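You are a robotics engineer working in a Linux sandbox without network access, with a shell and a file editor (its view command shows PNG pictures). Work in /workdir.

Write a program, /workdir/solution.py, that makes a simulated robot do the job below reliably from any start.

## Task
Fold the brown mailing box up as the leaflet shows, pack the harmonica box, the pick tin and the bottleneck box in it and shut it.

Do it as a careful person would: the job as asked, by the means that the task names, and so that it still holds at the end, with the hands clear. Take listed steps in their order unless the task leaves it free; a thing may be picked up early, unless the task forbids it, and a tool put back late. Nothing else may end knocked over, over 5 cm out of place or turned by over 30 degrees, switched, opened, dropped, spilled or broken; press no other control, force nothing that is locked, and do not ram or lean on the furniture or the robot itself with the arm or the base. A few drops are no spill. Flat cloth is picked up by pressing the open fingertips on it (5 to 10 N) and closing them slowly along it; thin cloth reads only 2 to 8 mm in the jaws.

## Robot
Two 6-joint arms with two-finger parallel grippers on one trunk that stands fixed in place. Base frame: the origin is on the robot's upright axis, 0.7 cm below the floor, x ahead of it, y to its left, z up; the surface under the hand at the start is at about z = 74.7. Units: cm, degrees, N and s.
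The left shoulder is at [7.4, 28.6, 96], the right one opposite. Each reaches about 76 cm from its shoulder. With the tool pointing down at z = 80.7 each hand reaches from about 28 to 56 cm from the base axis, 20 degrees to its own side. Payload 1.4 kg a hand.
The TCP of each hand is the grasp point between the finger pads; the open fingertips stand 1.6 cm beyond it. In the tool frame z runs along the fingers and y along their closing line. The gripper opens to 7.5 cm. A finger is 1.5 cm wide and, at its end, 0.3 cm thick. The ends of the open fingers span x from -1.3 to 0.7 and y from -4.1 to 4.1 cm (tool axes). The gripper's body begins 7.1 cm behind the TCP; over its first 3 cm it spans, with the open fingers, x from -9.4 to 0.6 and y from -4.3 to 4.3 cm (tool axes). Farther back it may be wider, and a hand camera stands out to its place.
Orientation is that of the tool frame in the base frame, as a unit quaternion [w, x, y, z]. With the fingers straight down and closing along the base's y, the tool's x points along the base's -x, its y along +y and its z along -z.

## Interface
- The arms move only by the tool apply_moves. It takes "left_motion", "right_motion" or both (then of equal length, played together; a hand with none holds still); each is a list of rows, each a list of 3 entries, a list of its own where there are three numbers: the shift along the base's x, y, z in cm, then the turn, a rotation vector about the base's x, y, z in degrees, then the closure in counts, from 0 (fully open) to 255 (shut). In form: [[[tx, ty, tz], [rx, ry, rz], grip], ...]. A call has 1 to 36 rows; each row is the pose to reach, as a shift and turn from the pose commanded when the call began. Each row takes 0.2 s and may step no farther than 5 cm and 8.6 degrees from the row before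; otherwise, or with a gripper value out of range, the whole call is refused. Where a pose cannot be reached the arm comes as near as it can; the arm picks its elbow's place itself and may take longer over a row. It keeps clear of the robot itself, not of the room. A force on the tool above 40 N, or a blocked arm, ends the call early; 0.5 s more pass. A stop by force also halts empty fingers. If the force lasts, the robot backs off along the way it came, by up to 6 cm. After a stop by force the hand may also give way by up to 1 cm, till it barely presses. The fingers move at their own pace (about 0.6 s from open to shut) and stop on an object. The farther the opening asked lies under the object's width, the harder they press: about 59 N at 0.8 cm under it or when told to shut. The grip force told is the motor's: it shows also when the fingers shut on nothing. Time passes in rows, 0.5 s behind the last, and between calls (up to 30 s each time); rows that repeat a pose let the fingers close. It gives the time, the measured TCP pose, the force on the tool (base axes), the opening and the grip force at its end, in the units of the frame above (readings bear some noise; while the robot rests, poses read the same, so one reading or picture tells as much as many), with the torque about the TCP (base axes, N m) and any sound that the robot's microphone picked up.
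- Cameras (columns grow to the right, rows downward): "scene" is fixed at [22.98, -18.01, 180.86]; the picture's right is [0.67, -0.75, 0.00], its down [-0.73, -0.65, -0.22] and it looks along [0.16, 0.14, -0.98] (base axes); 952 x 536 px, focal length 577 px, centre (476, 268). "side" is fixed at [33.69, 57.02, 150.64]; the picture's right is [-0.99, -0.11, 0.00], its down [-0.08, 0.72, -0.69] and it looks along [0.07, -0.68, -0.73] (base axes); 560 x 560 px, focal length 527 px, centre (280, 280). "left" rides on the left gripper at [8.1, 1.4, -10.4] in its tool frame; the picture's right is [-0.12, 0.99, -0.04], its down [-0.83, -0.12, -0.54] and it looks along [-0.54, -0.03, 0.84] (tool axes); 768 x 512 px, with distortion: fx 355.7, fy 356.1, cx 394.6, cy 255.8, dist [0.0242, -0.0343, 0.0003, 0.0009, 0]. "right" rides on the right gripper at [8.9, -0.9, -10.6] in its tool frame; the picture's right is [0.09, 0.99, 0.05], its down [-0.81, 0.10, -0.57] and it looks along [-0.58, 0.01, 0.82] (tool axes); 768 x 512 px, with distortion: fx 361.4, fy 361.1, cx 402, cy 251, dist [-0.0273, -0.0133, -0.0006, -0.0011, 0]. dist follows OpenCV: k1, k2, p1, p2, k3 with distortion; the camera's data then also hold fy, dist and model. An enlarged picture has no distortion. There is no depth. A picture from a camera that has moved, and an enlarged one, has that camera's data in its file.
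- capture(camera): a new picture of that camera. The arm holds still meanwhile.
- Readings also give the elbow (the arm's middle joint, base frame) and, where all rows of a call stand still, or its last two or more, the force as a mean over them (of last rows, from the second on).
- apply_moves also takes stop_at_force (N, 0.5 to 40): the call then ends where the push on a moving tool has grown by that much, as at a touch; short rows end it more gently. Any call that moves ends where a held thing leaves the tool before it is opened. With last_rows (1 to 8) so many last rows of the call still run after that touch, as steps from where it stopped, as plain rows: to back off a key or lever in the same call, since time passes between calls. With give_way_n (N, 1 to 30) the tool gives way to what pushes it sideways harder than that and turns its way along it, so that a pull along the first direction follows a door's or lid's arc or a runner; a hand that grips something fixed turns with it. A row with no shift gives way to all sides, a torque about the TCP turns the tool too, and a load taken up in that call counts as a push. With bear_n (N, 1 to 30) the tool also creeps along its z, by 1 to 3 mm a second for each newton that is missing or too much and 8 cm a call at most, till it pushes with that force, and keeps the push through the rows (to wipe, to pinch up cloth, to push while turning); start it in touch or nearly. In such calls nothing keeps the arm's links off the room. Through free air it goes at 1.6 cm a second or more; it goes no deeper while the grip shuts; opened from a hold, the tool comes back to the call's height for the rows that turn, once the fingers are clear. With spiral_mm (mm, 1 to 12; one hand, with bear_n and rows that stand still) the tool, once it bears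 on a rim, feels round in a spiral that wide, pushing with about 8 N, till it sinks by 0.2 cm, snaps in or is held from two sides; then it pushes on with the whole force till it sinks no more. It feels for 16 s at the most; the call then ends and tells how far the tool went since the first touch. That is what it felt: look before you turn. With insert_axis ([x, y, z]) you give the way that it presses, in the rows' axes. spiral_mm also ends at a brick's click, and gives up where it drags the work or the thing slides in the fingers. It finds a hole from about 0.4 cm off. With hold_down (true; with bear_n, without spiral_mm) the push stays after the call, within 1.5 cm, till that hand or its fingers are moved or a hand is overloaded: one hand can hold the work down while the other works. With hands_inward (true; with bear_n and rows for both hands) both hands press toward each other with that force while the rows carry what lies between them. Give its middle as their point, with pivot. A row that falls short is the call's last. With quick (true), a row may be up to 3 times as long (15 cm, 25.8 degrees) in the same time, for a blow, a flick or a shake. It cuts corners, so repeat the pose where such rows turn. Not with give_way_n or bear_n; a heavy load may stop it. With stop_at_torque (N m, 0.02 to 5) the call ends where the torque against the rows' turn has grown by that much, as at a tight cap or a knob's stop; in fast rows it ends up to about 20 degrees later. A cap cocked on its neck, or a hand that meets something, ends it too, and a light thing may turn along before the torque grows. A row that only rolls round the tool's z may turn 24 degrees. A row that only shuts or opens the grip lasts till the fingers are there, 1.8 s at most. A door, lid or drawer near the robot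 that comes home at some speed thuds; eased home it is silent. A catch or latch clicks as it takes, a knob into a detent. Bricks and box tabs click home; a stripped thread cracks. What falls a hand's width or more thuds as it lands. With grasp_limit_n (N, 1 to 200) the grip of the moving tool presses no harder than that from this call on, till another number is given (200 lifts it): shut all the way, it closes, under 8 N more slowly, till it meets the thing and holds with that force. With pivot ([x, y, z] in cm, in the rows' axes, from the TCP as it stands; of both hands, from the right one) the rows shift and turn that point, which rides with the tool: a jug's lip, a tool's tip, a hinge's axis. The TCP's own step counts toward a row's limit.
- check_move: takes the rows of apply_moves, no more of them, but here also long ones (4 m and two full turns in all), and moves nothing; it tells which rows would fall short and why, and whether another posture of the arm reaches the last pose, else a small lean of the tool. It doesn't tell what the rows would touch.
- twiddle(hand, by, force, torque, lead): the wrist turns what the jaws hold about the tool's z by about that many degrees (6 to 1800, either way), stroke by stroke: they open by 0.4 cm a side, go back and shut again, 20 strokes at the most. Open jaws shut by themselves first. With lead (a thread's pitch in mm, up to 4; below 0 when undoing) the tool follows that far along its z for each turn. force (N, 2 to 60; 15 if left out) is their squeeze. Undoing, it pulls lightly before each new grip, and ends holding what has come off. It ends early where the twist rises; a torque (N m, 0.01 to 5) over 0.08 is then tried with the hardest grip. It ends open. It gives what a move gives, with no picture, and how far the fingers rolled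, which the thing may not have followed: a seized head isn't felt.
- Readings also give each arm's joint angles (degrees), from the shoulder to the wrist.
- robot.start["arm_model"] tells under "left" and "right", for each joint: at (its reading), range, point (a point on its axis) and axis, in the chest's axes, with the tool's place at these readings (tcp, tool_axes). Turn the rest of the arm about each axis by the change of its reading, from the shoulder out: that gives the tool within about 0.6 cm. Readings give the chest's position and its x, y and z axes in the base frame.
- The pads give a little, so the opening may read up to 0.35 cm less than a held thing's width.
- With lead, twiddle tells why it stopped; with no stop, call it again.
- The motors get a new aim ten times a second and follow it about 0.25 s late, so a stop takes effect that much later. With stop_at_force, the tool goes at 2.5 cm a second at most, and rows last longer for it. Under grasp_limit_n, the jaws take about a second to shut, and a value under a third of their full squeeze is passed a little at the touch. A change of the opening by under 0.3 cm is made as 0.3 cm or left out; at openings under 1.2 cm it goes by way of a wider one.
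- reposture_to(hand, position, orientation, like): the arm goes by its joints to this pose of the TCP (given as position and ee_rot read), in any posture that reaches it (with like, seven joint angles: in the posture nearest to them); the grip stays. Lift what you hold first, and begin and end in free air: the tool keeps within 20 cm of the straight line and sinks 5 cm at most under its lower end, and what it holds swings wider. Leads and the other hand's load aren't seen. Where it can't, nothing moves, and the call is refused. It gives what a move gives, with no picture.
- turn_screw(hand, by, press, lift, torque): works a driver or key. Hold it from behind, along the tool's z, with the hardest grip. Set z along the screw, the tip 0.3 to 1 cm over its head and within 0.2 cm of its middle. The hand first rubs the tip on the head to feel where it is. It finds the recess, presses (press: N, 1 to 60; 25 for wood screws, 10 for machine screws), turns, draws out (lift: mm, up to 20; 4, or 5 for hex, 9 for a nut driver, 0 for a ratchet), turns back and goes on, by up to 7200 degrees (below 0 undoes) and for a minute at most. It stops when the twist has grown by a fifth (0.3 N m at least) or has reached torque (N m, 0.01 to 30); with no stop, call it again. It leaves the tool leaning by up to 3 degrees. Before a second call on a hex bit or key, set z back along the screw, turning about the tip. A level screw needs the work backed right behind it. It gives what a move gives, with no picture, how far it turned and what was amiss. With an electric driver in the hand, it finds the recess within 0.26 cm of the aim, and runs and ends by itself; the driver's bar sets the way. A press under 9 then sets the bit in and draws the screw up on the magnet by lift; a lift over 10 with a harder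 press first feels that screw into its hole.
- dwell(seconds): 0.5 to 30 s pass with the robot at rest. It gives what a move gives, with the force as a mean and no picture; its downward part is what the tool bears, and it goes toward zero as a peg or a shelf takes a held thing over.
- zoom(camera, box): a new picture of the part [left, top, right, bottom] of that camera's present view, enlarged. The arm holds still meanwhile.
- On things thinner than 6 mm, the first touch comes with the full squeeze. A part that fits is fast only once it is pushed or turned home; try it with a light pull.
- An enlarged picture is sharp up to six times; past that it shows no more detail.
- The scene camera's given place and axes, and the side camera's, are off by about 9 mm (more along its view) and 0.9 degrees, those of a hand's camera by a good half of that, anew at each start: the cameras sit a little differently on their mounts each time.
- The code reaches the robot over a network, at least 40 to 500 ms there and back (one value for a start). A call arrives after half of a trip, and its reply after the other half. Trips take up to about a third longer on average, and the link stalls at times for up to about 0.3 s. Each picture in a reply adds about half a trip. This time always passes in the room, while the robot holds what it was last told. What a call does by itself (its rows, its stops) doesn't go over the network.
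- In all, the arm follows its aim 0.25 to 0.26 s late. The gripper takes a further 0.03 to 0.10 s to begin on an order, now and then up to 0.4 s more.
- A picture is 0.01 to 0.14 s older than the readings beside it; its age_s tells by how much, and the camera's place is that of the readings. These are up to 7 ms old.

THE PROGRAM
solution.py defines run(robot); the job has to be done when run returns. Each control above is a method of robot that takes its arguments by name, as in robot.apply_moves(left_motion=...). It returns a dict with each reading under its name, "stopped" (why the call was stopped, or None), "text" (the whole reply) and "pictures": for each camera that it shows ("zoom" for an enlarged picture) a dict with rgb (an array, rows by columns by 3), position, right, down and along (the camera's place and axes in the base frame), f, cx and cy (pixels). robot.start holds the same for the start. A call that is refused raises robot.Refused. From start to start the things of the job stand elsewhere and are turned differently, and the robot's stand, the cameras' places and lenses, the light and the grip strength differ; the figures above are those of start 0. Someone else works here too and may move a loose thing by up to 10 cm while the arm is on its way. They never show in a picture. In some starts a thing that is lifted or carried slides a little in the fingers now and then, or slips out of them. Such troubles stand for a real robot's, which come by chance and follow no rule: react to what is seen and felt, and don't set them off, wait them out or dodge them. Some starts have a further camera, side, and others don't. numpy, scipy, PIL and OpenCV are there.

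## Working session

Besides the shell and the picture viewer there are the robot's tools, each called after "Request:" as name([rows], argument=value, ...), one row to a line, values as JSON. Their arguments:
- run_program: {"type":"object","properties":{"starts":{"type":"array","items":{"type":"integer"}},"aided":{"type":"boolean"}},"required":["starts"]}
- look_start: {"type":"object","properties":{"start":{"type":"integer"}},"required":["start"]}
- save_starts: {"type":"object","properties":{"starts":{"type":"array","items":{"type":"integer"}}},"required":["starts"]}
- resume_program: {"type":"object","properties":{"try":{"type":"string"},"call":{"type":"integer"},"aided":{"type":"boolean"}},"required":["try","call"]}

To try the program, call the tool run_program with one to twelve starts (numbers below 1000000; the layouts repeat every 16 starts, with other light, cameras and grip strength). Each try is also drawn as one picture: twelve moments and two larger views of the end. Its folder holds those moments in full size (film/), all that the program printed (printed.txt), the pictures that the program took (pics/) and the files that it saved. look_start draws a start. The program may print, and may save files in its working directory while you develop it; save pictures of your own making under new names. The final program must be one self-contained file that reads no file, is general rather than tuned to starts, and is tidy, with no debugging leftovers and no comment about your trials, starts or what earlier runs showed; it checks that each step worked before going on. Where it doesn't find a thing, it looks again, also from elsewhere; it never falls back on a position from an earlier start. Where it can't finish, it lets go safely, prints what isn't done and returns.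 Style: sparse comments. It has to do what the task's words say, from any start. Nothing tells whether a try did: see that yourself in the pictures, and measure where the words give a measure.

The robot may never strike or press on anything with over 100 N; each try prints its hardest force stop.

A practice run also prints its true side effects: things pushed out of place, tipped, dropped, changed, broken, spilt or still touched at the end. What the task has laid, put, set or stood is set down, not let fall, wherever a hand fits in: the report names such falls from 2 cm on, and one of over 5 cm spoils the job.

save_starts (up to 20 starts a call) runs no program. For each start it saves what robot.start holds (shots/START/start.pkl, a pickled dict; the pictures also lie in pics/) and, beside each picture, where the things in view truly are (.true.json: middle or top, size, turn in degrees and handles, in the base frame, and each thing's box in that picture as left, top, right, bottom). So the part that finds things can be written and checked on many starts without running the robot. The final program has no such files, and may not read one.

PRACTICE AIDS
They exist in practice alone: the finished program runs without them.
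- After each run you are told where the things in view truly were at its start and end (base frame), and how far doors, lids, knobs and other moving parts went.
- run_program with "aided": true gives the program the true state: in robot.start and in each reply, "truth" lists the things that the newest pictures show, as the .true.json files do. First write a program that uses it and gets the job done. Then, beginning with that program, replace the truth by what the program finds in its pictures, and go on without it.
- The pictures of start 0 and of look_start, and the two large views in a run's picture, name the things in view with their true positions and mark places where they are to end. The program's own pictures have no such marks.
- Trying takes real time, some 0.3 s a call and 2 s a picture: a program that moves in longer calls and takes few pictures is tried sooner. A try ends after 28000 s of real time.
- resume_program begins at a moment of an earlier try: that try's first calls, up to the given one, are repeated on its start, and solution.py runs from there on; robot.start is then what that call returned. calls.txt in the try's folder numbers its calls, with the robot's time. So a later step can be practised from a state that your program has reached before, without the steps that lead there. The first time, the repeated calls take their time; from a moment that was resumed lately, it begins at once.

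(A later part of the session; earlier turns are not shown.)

View /workdir/tmp/v.png

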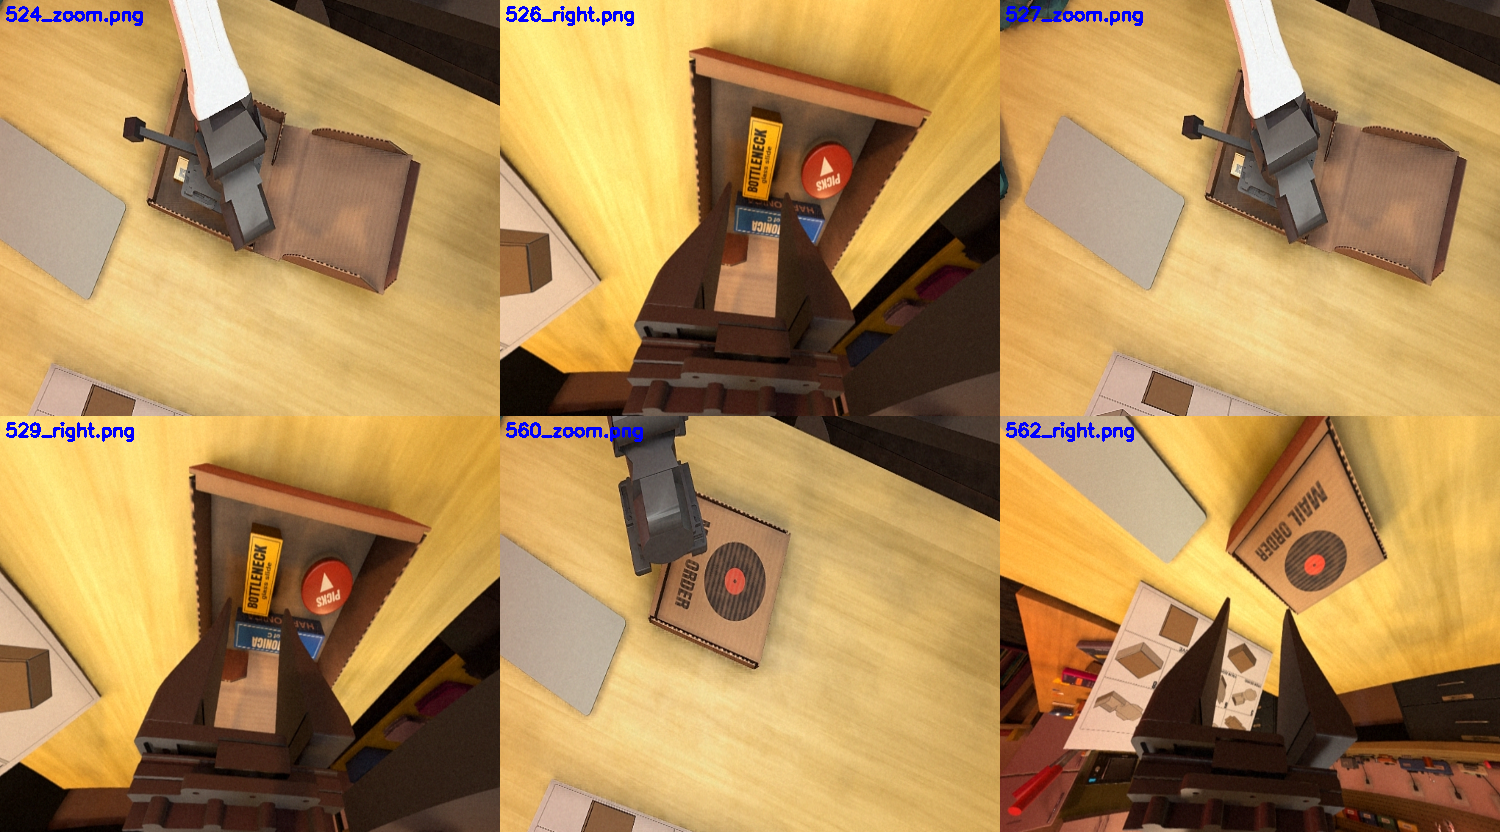

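```bash
cd /workdir && sed -n 1,560p solution.py
```

```text
"""Folds a card mailing box from its flat blank, packs three things into it and shuts it."""
import collections
import contextlib
import copy
import itertools
import re

import cv2
import numpy as np
from numpy.linalg import inv, norm
from scipy.fft import fft2, ifft2
from scipy.sparse.csgraph import dijkstra
from scipy.spatial import KDTree
from scipy.spatial.distance import cdist
from scipy.spatial.transform import Rotation

EX, EY, EZ = np.eye(3)


class Trouble(Exception):
    """A step that can't be finished."""


class Mishap(Trouble):
    """A stroke that was cut short and may be tried again."""


def V(*values):
    return np.array(values, float)


def unit(v):
    return np.asarray(v, float) / np.linalg.norm(v, axis=-1, keepdims=True)


def dot(a, b):
    return (a * b).sum(-1)


def sind(a):
    return np.sin(np.radians(a))


def cosd(a):
    return np.cos(np.radians(a))


def heading(a):
    return V(cosd(a), sind(a))


def atand(y, x):
    return np.degrees(np.arctan2(y, x))


def wrap(a, period=360):
    return (a + period / 2) % period - period / 2


def from_rotvec(v):
    return Rotation.from_rotvec(np.radians(v)).as_matrix()


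def rotvec(R):
    return np.degrees(Rotation.from_matrix(R).as_rotvec())


def rot(axis, degrees):
    return cv2.Rodrigues(unit(axis) * np.radians(degrees))[0]


def frame(z, x):
    z = unit(z)
    x = unit(np.asarray(x, float) - z * np.dot(x, z))
    return np.column_stack([x, np.cross(z, x), z])


def pose(p=(0, 0, 0), R=np.eye(3)):
    T = np.zeros(np.shape(R)[:-2] + (4, 4))
    T[..., :3, :3], T[..., :3, 3], T[..., 3, 3] = R, p, 1
    return T


def split(T):
    return T[..., :3, 3], T[..., :3, :3]


def moved(T, points):
    return points @ np.swapaxes(T[..., :3, :3], -1, -2) + T[..., None, :3, 3]


def shifted(x=0.0, y=0.0, z=0.0):
    return pose((x, y, z))


def turned(axis, degrees):
    return pose(R=rot(axis, degrees))


def lying(x, y, z, yaw):
    return pose((x, y, z), rot(EZ, yaw))


def steps(first, last, step):
    return np.linspace(first, last, int(abs(last - first) / step + 1.99))


DOWN = frame(-EZ, -EX)


class Prism:
    """All that lies over the convex hull of some points, up to a height."""

    def __init__(self, points, top=0.0, within=0.001):
        hull = cv2.approxPolyDP(cv2.convexHull(np.float32(points)[:, :2].copy()), within, True)[:, 0].astype(float)
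        self.normals = unit((np.roll(hull, -1, 0) - hull)[:, ::-1] * [1, -1])
        self.offsets, self.top = dot(self.normals, hull), top

    def beside(self, P):
        return np.max([P[..., 0] * a + P[..., 1] * b - c for (a, b), c in zip(self.normals, self.offsets)], 0)

    def distance(self, P):
        return np.hypot(np.maximum(self.beside(P), 0), np.maximum(P[..., 2] - self.top, 0))


# ---------------------------------------------------------------- the blank
# Blank frame: origin under the middle of the floor, x across, y toward the lid, z up.

HALF_CARD = 0.15
STATE, PLACE = ['x', 'y', 'z', 'yaw', 'tip'], ['x', 'y', 'yaw']


class Panel:
    def __init__(self, name, parent, hinge, outward, outline):
        self.name, self.parent = name, parent
        self.hinge = V(*hinge, HALF_CARD)
        self.axis = np.cross(V(*outward, 0), EZ)
        poly = np.array(outline, float)
        self.outline = poly if cv2.contourArea(np.float32(poly), True) > 0 else poly[::-1]
        out, along = (poly - hinge) @ outward, (poly - hinge) @ self.axis[:2]
        self.reach = out.max()
        self.crease = pose(self.hinge + self.axis * along[out > self.reach - 0.01].mean(), frame(-EZ, -self.axis))
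        self.beside = Prism(poly).beside

    def bent(self, angle):
        turn = rot(self.axis, angle)
        return pose(self.hinge - turn @ self.hinge, turn)


def mirrored(half):
    return half + [(-x, y) for x, y in half[::-1]]


def make_panels():
    panels = [
        Panel('floor', None, (0, 0), (1, 0), mirrored([(8.65, -9.15), (8.65, 9.15)])),
        Panel('front', 'floor', (0, -9.15), (0, -1), mirrored([(8.79, -9.15), (8.79, -14.27), (8.39, -14.27)])),
        Panel('top', 'front', (0, -14.27), (0, -1), mirrored([(8.39, -14.27), (8.39, -14.92)])),
        Panel('inner', 'top', (0, -14.92), (0, -1),
              mirrored([(8.39, -14.92), (8.1, -19.8), (6.52, -19.8), (6.32, -20.1), (3.2, -20.1), (3.0, -19.8)])),
        Panel('back', 'floor', (0, 9.15), (0, 1), mirrored([(8.67, 9.15), (8.67, 14.27), (8.25, 14.27)])),
        Panel('lid', 'back', (0, 14.27), (0, 1), mirrored([(8.25, 14.27), (8.25, 31.56)])),
        Panel('flap', 'lid', (0, 31.56), (0, 1), mirrored([(7.72, 31.56), (6.5, 35.83)]))]
    for s, tag in ((1, '+'), (-1, '-')):
        def on_side(points):
            return [(s * x, y) for x, y in points]
        panels += [
            Panel('side' + tag, 'floor', (s * 8.65, 0), (s, 0),
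                  on_side([(8.65, -8.85), (13.76, -8.85), (13.76, 8.85), (8.65, 8.85)])),
            Panel('front ear' + tag, 'side' + tag, (0, -8.85), (0, -1),
                  on_side([(8.98, -8.85), (13.6, -8.85), (13.6, -12.8), (12.6, -14.77), (8.98, -14.77)])),
            Panel('back ear' + tag, 'side' + tag, (0, 8.85), (0, 1),
                  on_side([(8.98, 8.85), (13.6, 8.85), (13.6, 12.65), (12.6, 14.65), (8.98, 14.65)])),
            Panel('wing' + tag, 'lid', (s * 8.25, 0), (s, 0),
                  on_side([(8.25, 14.89), (9.05, 15.05), (9.9, 15.63), (10.78, 16.62), (11.68, 17.95),
                           (12.5, 19.57), (12.5, 29.2), (8.25, 30.94)]))]
    return {p.name: p for p in panels}


PANELS = make_panels()
NAMES = list(PANELS)
KEYS = STATE + NAMES[1:]


def lineage(name):
    return [] if name == 'floor' else [name] + lineage(PANELS[name].parent)


def make_edge_samples(spacing=0.6):
    """Points on the panels' borders: panel, place, outward direction, and the crease they lie on (0: a cut edge)."""
    rows = []
    slots = [np.array([(a, -8.71), (a, -8.22), (a + 3.66, -8.22), (a + 3.66, -8.71)]) for a in (-6.6, 2.94)]
    for i, panel in enumerate(PANELS.values()):
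        joined = [p for p in PANELS.values() if p.parent and panel.name in (p.name, p.parent)]
        for poly in [panel.outline] + (slots if i == 0 else []):
            for a, b in zip(poly, np.roll(poly, -1, 0)):
                length = np.linalg.norm(b - a)
                if length < 0.6:
                    continue
                t = (b - a) / length
                crease = [NAMES.index(p.name) for p in joined
                          if max(abs(np.cross(p.axis, V(*e, 0) - p.hinge)[2]) for e in (a, b)) < 0.02]
                n = max(1, round(length / spacing))
                rows += [(i, *(a + (b - a) * (k + 0.5) / n), t[1], -t[0], max(crease + [0])) for k in range(n)]
    rows = np.array(rows)
    flat = np.zeros((len(rows), 1))
    return (rows[:, 0].astype(int), np.hstack([rows[:, 1:3], flat + HALF_CARD]),
            np.hstack([rows[:, 3:5], flat]), rows[:, 5].astype(int))


EDGE_PANEL, EDGE_POINT, EDGE_OUT, EDGE_CREASE = make_edge_samples()
MOVED_BY = np.array([[h in lineage(n) for h in NAMES[1:]] for n in NAMES])


class Box(dict):
    """The blank's place on the table, how far it is tipped over its back crease, and the angle of each crease."""

    def __init__(self, *args, **values):
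        super().__init__({k: 0.0 for k in KEYS})
        self.update(*args, **values)

    def but(self, changes):
        return Box({**self, **changes})

    @property
    def T(self):
        return pose((self['x'], self['y'], self['z']), rot(EZ, self['yaw']))

    def at(self, x, y, z):
        return (self.T @ V(x, y, z, 1))[:3]

    def frames(self, T=None):
        """Where each panel's part of the flat blank has gone."""
        out = {'floor': (self.T if T is None else T) @ PANELS['back'].bent(-self['tip'])}
        for name in NAMES[1:]:
            out[name] = out[PANELS[name].parent] @ PANELS[name].bent(self[name])
        return out

    def crease(self, name):
        """In the blank's frame: x along the crease, y outward and z downward as seen from the panel it hangs on."""
        return self.frames(np.eye(4))[PANELS[name].parent] @ PANELS[name].crease

    def outline(self):
        """Points on the panels' borders, in the blank's frame."""
        return moved(np.array(list(self.frames(np.eye(4)).values()))[EDGE_PANEL], EDGE_POINT[:, None])[EDGE_CREASE <= EDGE_PANEL, 0][::3]

    def edges(self, eye, flat_creases=False):
        """The border samples that show from `eye`: index, place, direction, outward direction, face normal."""
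        frames = self.frames()
        ts, Rs = split(np.array(list(frames.values()))[EDGE_PANEL])
        P = np.einsum('nij,nj->ni', Rs, EDGE_POINT) + ts
        out = np.einsum('nij,nj->ni', Rs, EDGE_OUT)
        facing = np.sign(((eye - P) * Rs[:, :, 2]).sum(1))
        face = Rs[:, :, 2] * facing[:, None]
        bend = np.array([0.0] + [self[n] for n in NAMES[1:]])[EDGE_CREASE] * facing
        P = P + HALF_CARD * (face - out * np.tan(np.radians(np.clip(bend, 0, 130)) / 2)[:, None])
        shows = (EDGE_CREASE == 0) | (np.abs(bend) > 35) | (EDGE_CREASE == EDGE_PANEL) & flat_creases
        for i, name in enumerate(NAMES):
            t, R = split(frames[name])
            a, b = (P - t) @ R - V(0, 0, HALF_CARD), (eye - t) @ R - V(0, 0, HALF_CARD)
            for level in (HALF_CARD - 0.02, 0.02 - HALF_CARD):
                u = (level - a[:, 2]) / (b[2] - a[:, 2] + 1e-9)
                hit = a[:, :2] + u[:, None] * (b - a)[:, :2]
                inside = PANELS[name].beside(hit) < 0.05
                shows &= ~(inside & (u * np.linalg.norm(b - a, axis=1) > 0.1) & (u < 1) & (EDGE_PANEL != i))
        k = np.flatnonzero(shows)
        return k, P[k], np.cross(Rs[k, :, 2], out[k]), out[k], face[k]

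    def jacobian(self, k, P):
        J = np.zeros((len(P), 3, len(KEYS)))
        J[:, :, :3] = np.eye(3)
        J[:, :, 3] = np.radians(np.cross(EZ, P - self.at(0, 0, 0)))
        J[:, :, 4] = np.radians(np.cross(-self.T[:3, 0], P - self.at(*PANELS['back'].hinge)))
        frames = self.frames()
        for j, name in enumerate(NAMES[1:]):
            t, R = split(frames[name])
            m = MOVED_BY[EDGE_PANEL[k], j]
            J[m, :, len(STATE) + j] = np.radians(np.cross(R @ PANELS[name].axis, P[m] - t - R @ PANELS[name].hinge))
        return J

    def distances(self, P, T=None):
        """About how far points are from each panel."""
        out = {}
        for name, F in self.frames(T).items():
            p = (P - F[:3, 3]) @ F[:3, :3]
            out[name] = np.hypot(np.maximum(PANELS[name].beside(p), 0), p[..., 2] - HALF_CARD) - HALF_CARD
        return out


# ---------------------------------------------------------------- the arms
# A hand's place is always that of the middle between its fingertips.

TIP = V(-0.25, 0, 1.6)
WRIST = V(-4.4, 0, -16.67) - TIP
UPPER_ARM, FOREARM, WRIST_LINK, ELBOW_KINK = 26.4, 25.23, 7.4, 13.76
FULL_OPENING = 7.5
JOINT_STIFFNESS = V(80, 80, 80, 10, 10, 10)
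NO_PUSH = np.zeros(6)


def force(f, lever=(0, 0, 0)):
    return np.r_[f, np.cross(lever, f)]


def nudged(T, shift):
    return pose(T[:3, 3] + shift[3:], from_rotvec(shift[:3]) @ T[:3, :3])


def between(T, goal):
    return np.r_[rotvec((goal @ inv(T))[:3, :3]), (goal - T)[:3, 3]]


def hand_pose(side, q):
    q = np.moveaxis(q, -1, 0)[..., None]
    out, n = EX * cosd(q[0]) + EY * sind(q[0]), EY * cosd(q[0]) - EX * sind(q[0])
    upper, fore, d = (out * sind(a) + EZ * cosd(a) for a in (q[1], q[1] + q[2] - ELBOW_KINK, q[1] + q[2] + q[3]))
    z, x0 = d * cosd(q[4]) - n * sind(q[4]), np.cross(n, d)
    x = x0 * cosd(q[5]) + np.cross(z, x0) * sind(q[5])
    R = np.stack([x, np.cross(z, x), z], -1)
    return pose(V(6, 30 * side, 96) + 2 * out + UPPER_ARM * upper + FOREARM * fore + WRIST_LINK * d - R @ WRIST, R)


class Posture:
    """The joints of an arm whose hand has the pose `T`, which may be a stack of poses."""

    def __init__(self, side, T):
        root, (tip, R) = V(6, 30 * side, 96), split(T)
        wrist, z = tip + R @ WRIST, R[..., 2]
        out = unit((wrist - root) * [1, 1, 0])
        n = np.cross(EZ, out)
        d = unit(z - n * dot(z, n)[..., None])
        shoulder, knuckle = root + 2 * out, wrist - WRIST_LINK * d
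        r, h = dot(knuckle - shoulder, out), (knuckle - shoulder)[..., 2]
        self.stretch = np.hypot(r, h)
        c = np.clip((self.stretch ** 2 - UPPER_ARM ** 2 - FOREARM ** 2) / (2 * UPPER_ARM * FOREARM), -1, 1)
        q2 = atand(r, h) - atand(FOREARM * np.sqrt(1 - c * c), UPPER_ARM + FOREARM * c)
        q3 = np.degrees(np.arccos(c)) + ELBOW_KINK
        q4 = wrap(atand(dot(d, out), d[..., 2]) - q2 - q3)
        q5 = -np.degrees(np.arcsin(dot(z, n)))
        x0 = np.cross(n, d)
        q6 = atand(dot(np.cross(x0, R[..., 0]), z), dot(x0, R[..., 0]))
        self.q = np.stack([atand(out[..., 1], out[..., 0]), q2, q3, q4, q5, q6], -1)
        elbow = shoulder + UPPER_ARM * (out * sind(q2)[..., None] + EZ * cosd(q2)[..., None])
        self.side, self.T, self.tip, self.R, self.down = side, T, tip, R, d
        self.points, self.axes = [root, shoulder, elbow, knuckle, wrist, wrist], [EZ, n, n, n, x0, z]

    def margin(self, zeros=0):
        """Degrees left to the nearest end of a joint."""
        q = np.abs(self.q - zeros)
        return np.min([(50.6 - self.stretch) * 5, 170 - q[..., 2], 87 - q[..., 3], 84 - q[..., 4], 117 - q[..., 5]], 0)

    def links(self):
        """The arm above the hand as (end, end, radius)."""
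        _, shoulder, elbow, knuckle, wrist, _ = self.points
        return [(shoulder, elbow, 4.5), (elbow, knuckle, 4.0), (knuckle, wrist, 3.8), (wrist, wrist - 7 * self.axes[4], 3.4)]

    def joint_effects(self):
        return np.array([np.r_[a, np.radians(np.cross(a, self.tip - p))] for a, p in zip(self.axes, self.points)]).T

    def torques(self, push):
        """The joints' torques for a push, given as force (N) and moment (N cm) about the fingertips."""
        return np.stack([dot(a, np.cross(self.tip - p, push[:3]) + push[3:]) for a, p in zip(self.axes, self.points)], -1) / 100

    def pushing(self, push):
        """The pose to ask for so that the soft joints give that push at this one."""
        return hand_pose(self.side, self.q + np.degrees(self.torques(push) / JOINT_STIFFNESS))

    def error_terms(self, push=NO_PUSH):
        """How the hand's true place depends on the joints' zeros, their sag, their play and the arm's seat."""
        _, shoulder, elbow, knuckle, wrist, _ = self.points
        masses = [(1.3, (shoulder + elbow) / 2), (0.9, (elbow + knuckle) / 2),
                  (0.45, knuckle + 5 * self.down - 5 * self.axes[4]), (0.35, wrist + 3 * self.axes[5]),
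                  (0.7, self.tip + self.R @ V(-3.95, 0, -9.1))]
        load = V(0, *[0.098 * sum(m * (c - self.points[j]) for m, c in masses[j - 1:]) @ np.cross(self.axes[j], EZ)
                      for j in range(1, 6)]) - self.torques(push)
        J = self.joint_effects()
        return np.hstack([J, (J * load)[:, 1:5], (J * np.tanh(load / V(1, 1, 1, 0.1, 0.05, 1)))[:, 3:5], np.eye(6)])


ARM_ERROR = np.r_[np.zeros(6), 0.03, 0.04, 0.25, 0.25, 0.22, 0.05, np.zeros(6)]
ARM_DOUBT = np.r_[0.6, 0.8, 0.6, 2.0, 1.8, 1.8, 0.03, 0.04, 0.1, 0.1, 0.08, 0.05, [0.15] * 3, [0.15] * 3]
JOINT_SCATTER = V(0.14, 0.04, 0.07, 0.12, 0.12, 0.25)


def block(xs, ys, zs):
    return list(itertools.product(xs, ys, zs))


def hand_pieces(opening, camera):
    """The hand as convex pieces, in tool axes from the fingertips: four of the fingers, then body and camera."""
    pieces = []
    for s in (1, -1):
        def ys(thickness):
            return s * opening / 2, s * (opening / 2 + thickness)
        middle = block((-5.0, 0.75), ys(1.5), [-4.9])
        pieces += [block((-0.55, 0.55), ys(0.25), [0]) + middle,
                   middle + block([-9.15], ys(2.2), [-6.3]) + block((-9.15, 0.85), ys(2.5), [-8.2])]
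    wide = max(4.3, opening / 2 + 2.5)
    pieces += [block((-9.15, 0.85), (-wide, wide), (-8.0, -10.8)), block((-9.0, -1.2), (-3, 3), (-10.8, -16)),
               np.array(block((-1.5, 1.5), (-1.3, 1.3), (-1.6, 1.4))) + camera + V(0.5, 0, -0.6),
               np.array(block((-9.5, 0), (-0.7, 0.7), (-1.2, 0))) + camera]
    return [np.array(p, float) for p in pieces]


def hand_balls(opening, camera):
    """The hand as balls (x, y, z, radius), which are the more generous the farther they are from the fingertips."""
    balls = []
    for depth in (0.25, 0.9, 1.6, 2.4, 3.3, 4.4, 5.7, 7.2):
        r = np.interp(depth, [0, 4.9, 8.2], [0.13, 0.75, 1.25])
        xs = np.linspace(np.interp(depth, [0, 4.9, 6.3], [-0.55, -5.0, -9.15]) + r, 0.65 - r, 3 + (depth > 5))
        balls += [(*c, r) for c in block(xs, (-opening / 2 - r, opening / 2 + r), [-depth])]
    wide = max(4.3, opening / 2 + 2.5) - 1.5
    balls += [(*c, 1.6) for c in block((-7.7, -4.2, -0.7), np.linspace(-wide, wide, 4), [-9.4])]
    balls += [(-5, 0, -13, 3.7), (*(camera + V(0.5, 0, -0.7)), 1.9)] + [(*(camera - V(x, 0, 0.6)), 0.9) for x in (2.5, 5)]
    balls = np.array(balls)
    balls[:, 3] += 0.06 * norm(balls[:, :3] * [1, 0, 1], axis=1)
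    return balls


class Arm:
    holding = None

    def __init__(self, name, start):
        self.name, self.side = name, 1 if name == 'left' else -1
        self.error = ARM_ERROR
        self.read(start)
        self.wanted = self.sent = self.reading
        self.wanted_opening, self.push, self.astray = self.opening, NO_PUSH, False
        self.camera = (inv(self.reading) @ V(*start['pictures'][name]['position'], 1))[:3]

    def read(self, reply):
        w, x, y, z = reply[self.name + '_ee_rot']
        self.reading = pose(reply[self.name + '_position'], Rotation.from_quat([x, y, z, w]).as_matrix()) @ pose(TIP)
        self.force = V(*reply.get(self.name + '_mean force', reply[self.name + '_contact_force']))
        self.opening = reply[self.name + '_grip_width']

    def shift(self, T, push):
        return Posture(self.side, T).error_terms(push) @ self.error

    def truly(self, T):
        return nudged(T, self.shift(T, self.push))

    def as_read(self, T, push):
        return nudged(T, -self.shift(nudged(T, -self.shift(T, push)), push))

    @property
    def pose(self):
        return self.truly(self.reading)

    @property
    def tip(self):
        return self.pose[:3, 3]

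    @property
    def aim(self):
        return self.truly(self.wanted)

    @property
    def empty(self):
        return self.opening < 0.08

    def bulk(self, posture):
        """The whole arm as a few large balls: their middles and radii."""
        hand = np.array([(0, 0, -1, 1.5), (-2, 0, -5, 3.5), (-4, 0, -10, 5), (*self.camera, 2)])
        links = [(a + (b - a) * u, r) for (a, b, r), n in zip(posture.links(), (3, 5, 1, 2)) for u in np.linspace(1, 0, n, False)]
        middles = np.concatenate([moved(posture.T, hand[:, :3]), np.stack([c for c, _ in links], -2)], -2)
        return middles, np.r_[hand[:, 3], [r for _, r in links]]

    def ease(self, T):
        """How well poses keep from the joints' ends, the robot's shelf and its shoulders: 1 is ample, 0 is not at all."""
        posture = Posture(self.side, T)
        hand = moved(T, np.array([(-1.9, 0, -2.7), (-3.8, 0, -7.2), self.camera]))
        P = np.concatenate([hand, np.stack(posture.points[3:5], -2)], -2)
        shelf = norm(np.maximum(np.abs(P - V(0, 0, 81.7)) - V(14, 41, 0.8), 0), axis=-1)
        seats = norm(np.maximum(np.abs(np.abs(P) - V(6, 30, 91.4)) - V(0, 0, 6.4), 0), axis=-1) - 3.5
        body = (np.minimum(shelf, seats) - V(8.4, 10.5, 5.8, 9, 7)).min(-1)
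        return np.minimum((posture.margin(self.error[:6]) - 2) / 10, body / 3)


# ---------------------------------------------------------------- pictures

class View:
    """A picture with its camera. `shift` (turn in degrees about `pivot`, then cm) corrects the camera's place."""

    def __init__(self, pic):
        self.rgb = np.asarray(pic['rgb'])
        self.h, self.w = self.rgb.shape[:2]
        u, _, vt = np.linalg.svd(np.column_stack([pic['right'], pic['down'], pic['along']]))
        self.R0, self.p0 = u @ vt, V(*pic['position'])
        self.f = V(pic['f'], pic.get('fy') or pic['f'])
        self.c = V(pic['cx'], pic['cy']) - 0.5
        self.dist = np.zeros(5) if pic.get('dist') is None else V(*pic['dist'])
        self.pivot = self.p0
        self.free = np.ones((self.h, self.w), np.uint8)
        self.place(np.zeros(6))
        log = np.log(cv2.GaussianBlur(self.rgb.astype(np.float32), (0, 0), 0.7) + 12)
        self.tones = log @ np.float32([[1 / 3, 1.4, 0.5], [1 / 3, -1.4, 0.5], [1 / 3, 0, -1.0]])

    def place(self, shift):
        self.shift = shift
        turn = from_rotvec(shift[:3])
        self.R, self.p = turn @ self.R0, self.pivot + turn @ (self.p0 - self.pivot) + shift[3:]

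    def project(self, P):
        d = (np.asarray(P, float) - self.p) @ self.R
        z = np.maximum(d[..., 2], 0.05)
        x, y = d[..., 0] / z, d[..., 1] / z
        k1, k2, p1, p2, k3 = self.dist
        r = np.minimum(x * x + y * y, 1.1 * ((self.c / self.f) ** 2).sum())
        s = 1 + r * (k1 + r * (k2 + r * k3))
        xc, yc = np.clip(x, -2, 2), np.clip(y, -2, 2)
        return self.c + self.f * np.stack([x * s + 2 * p1 * xc * yc + p2 * (r + 2 * xc * xc),
                                           y * s + 2 * p2 * xc * yc + p1 * (r + 2 * yc * yc)], -1)

    def rays(self, uv):
        xy = cv2.undistortPoints(((np.reshape(uv, (-1, 1, 2)) - self.c) / self.f), np.eye(3), self.dist)[:, 0]
        d = np.column_stack([xy, np.ones(len(xy))]) @ self.R.T
        return d / np.linalg.norm(d, axis=1)[:, None]

    def on_level(self, uv, z):
        d = self.rays(uv)
        return self.p + d * ((z - self.p[2]) / d[:, 2:])

    def sample(self, image, uv):
        uv = uv.astype(np.float32)
        return cv2.remap(image, uv[..., 0], uv[..., 1], cv2.INTER_LINEAR, borderMode=cv2.BORDER_REPLICATE)

    def hide(self, points, margin=0.0):
        depth = (points - self.p) @ self.R[:, 2]
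        if depth.max() > 1.5:
            hull = cv2.convexHull(np.clip(self.project(points[depth > 1]), -5000, 5000).astype(np.int32))
            cv2.fillConvexPoly(self.free, hull, 0)
            cv2.polylines(self.free, [hull], True, 0, int(min(2 * margin * self.f[0] / depth.max() + 3, 400)))

    def shows(self, uv):
        u, v = np.rint(np.clip(uv[..., 0], 0, self.w - 1)).astype(int), np.rint(np.clip(uv[..., 1], 0, self.h - 1)).astype(int)
        return (u > 2) & (u < self.w - 3) & (v > 2) & (v < self.h - 3) & (self.free[v, u] > 0)


class EdgeLines:
    """For each border sample of the box in a view: the picture's edges near it, and how it moves with the unknowns."""

    def __init__(self, view, box, basis, width):
        k, P, along, out, face = box.edges(view.p)
        uv = view.project(P)
        D = np.stack([view.project(P + 0.01 * e) - uv for e in np.eye(3)], -1) / 0.01
        t = np.einsum('nij,nj->ni', D, along)
        scale = view.f[0] / np.maximum((P - view.p) @ view.R[:, 2], 1)
        keep = view.shows(uv) & (np.linalg.norm(t, axis=1) > 0.2 * scale) & ((P - view.p) @ view.R[:, 2] > 2)
        k, P, out, face, uv, D, t, scale = (a[keep] for a in (k, P, out, face, uv, D, t, scale))
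        self.k, self.uv = k, uv
        self.weight = np.minimum(np.linalg.norm(t, axis=1) / scale, 1) * np.where(EDGE_CREASE[k] > 0, 0.4, 1.0)
        t = t / np.linalg.norm(t, axis=1)[:, None]
        n = t[:, ::-1] * [1, -1]
        n = n * np.where(np.einsum('ni,nij,nj->n', n, D, out) < 0, -1, 1)[:, None]
        self.n = n
        g = np.einsum('ni,nij->nj', n, D)
        self.J = np.hstack([np.einsum('nj,njk->nk', g, box.jacobian(k, P)),
                            -np.radians(np.cross(P - view.pivot - view.shift[3:], g)), -g]) @ basis
        self.sigma = np.hypot(0.6, scale * np.where(EDGE_CREASE[k] > 0, 0.09, 0.04))
```

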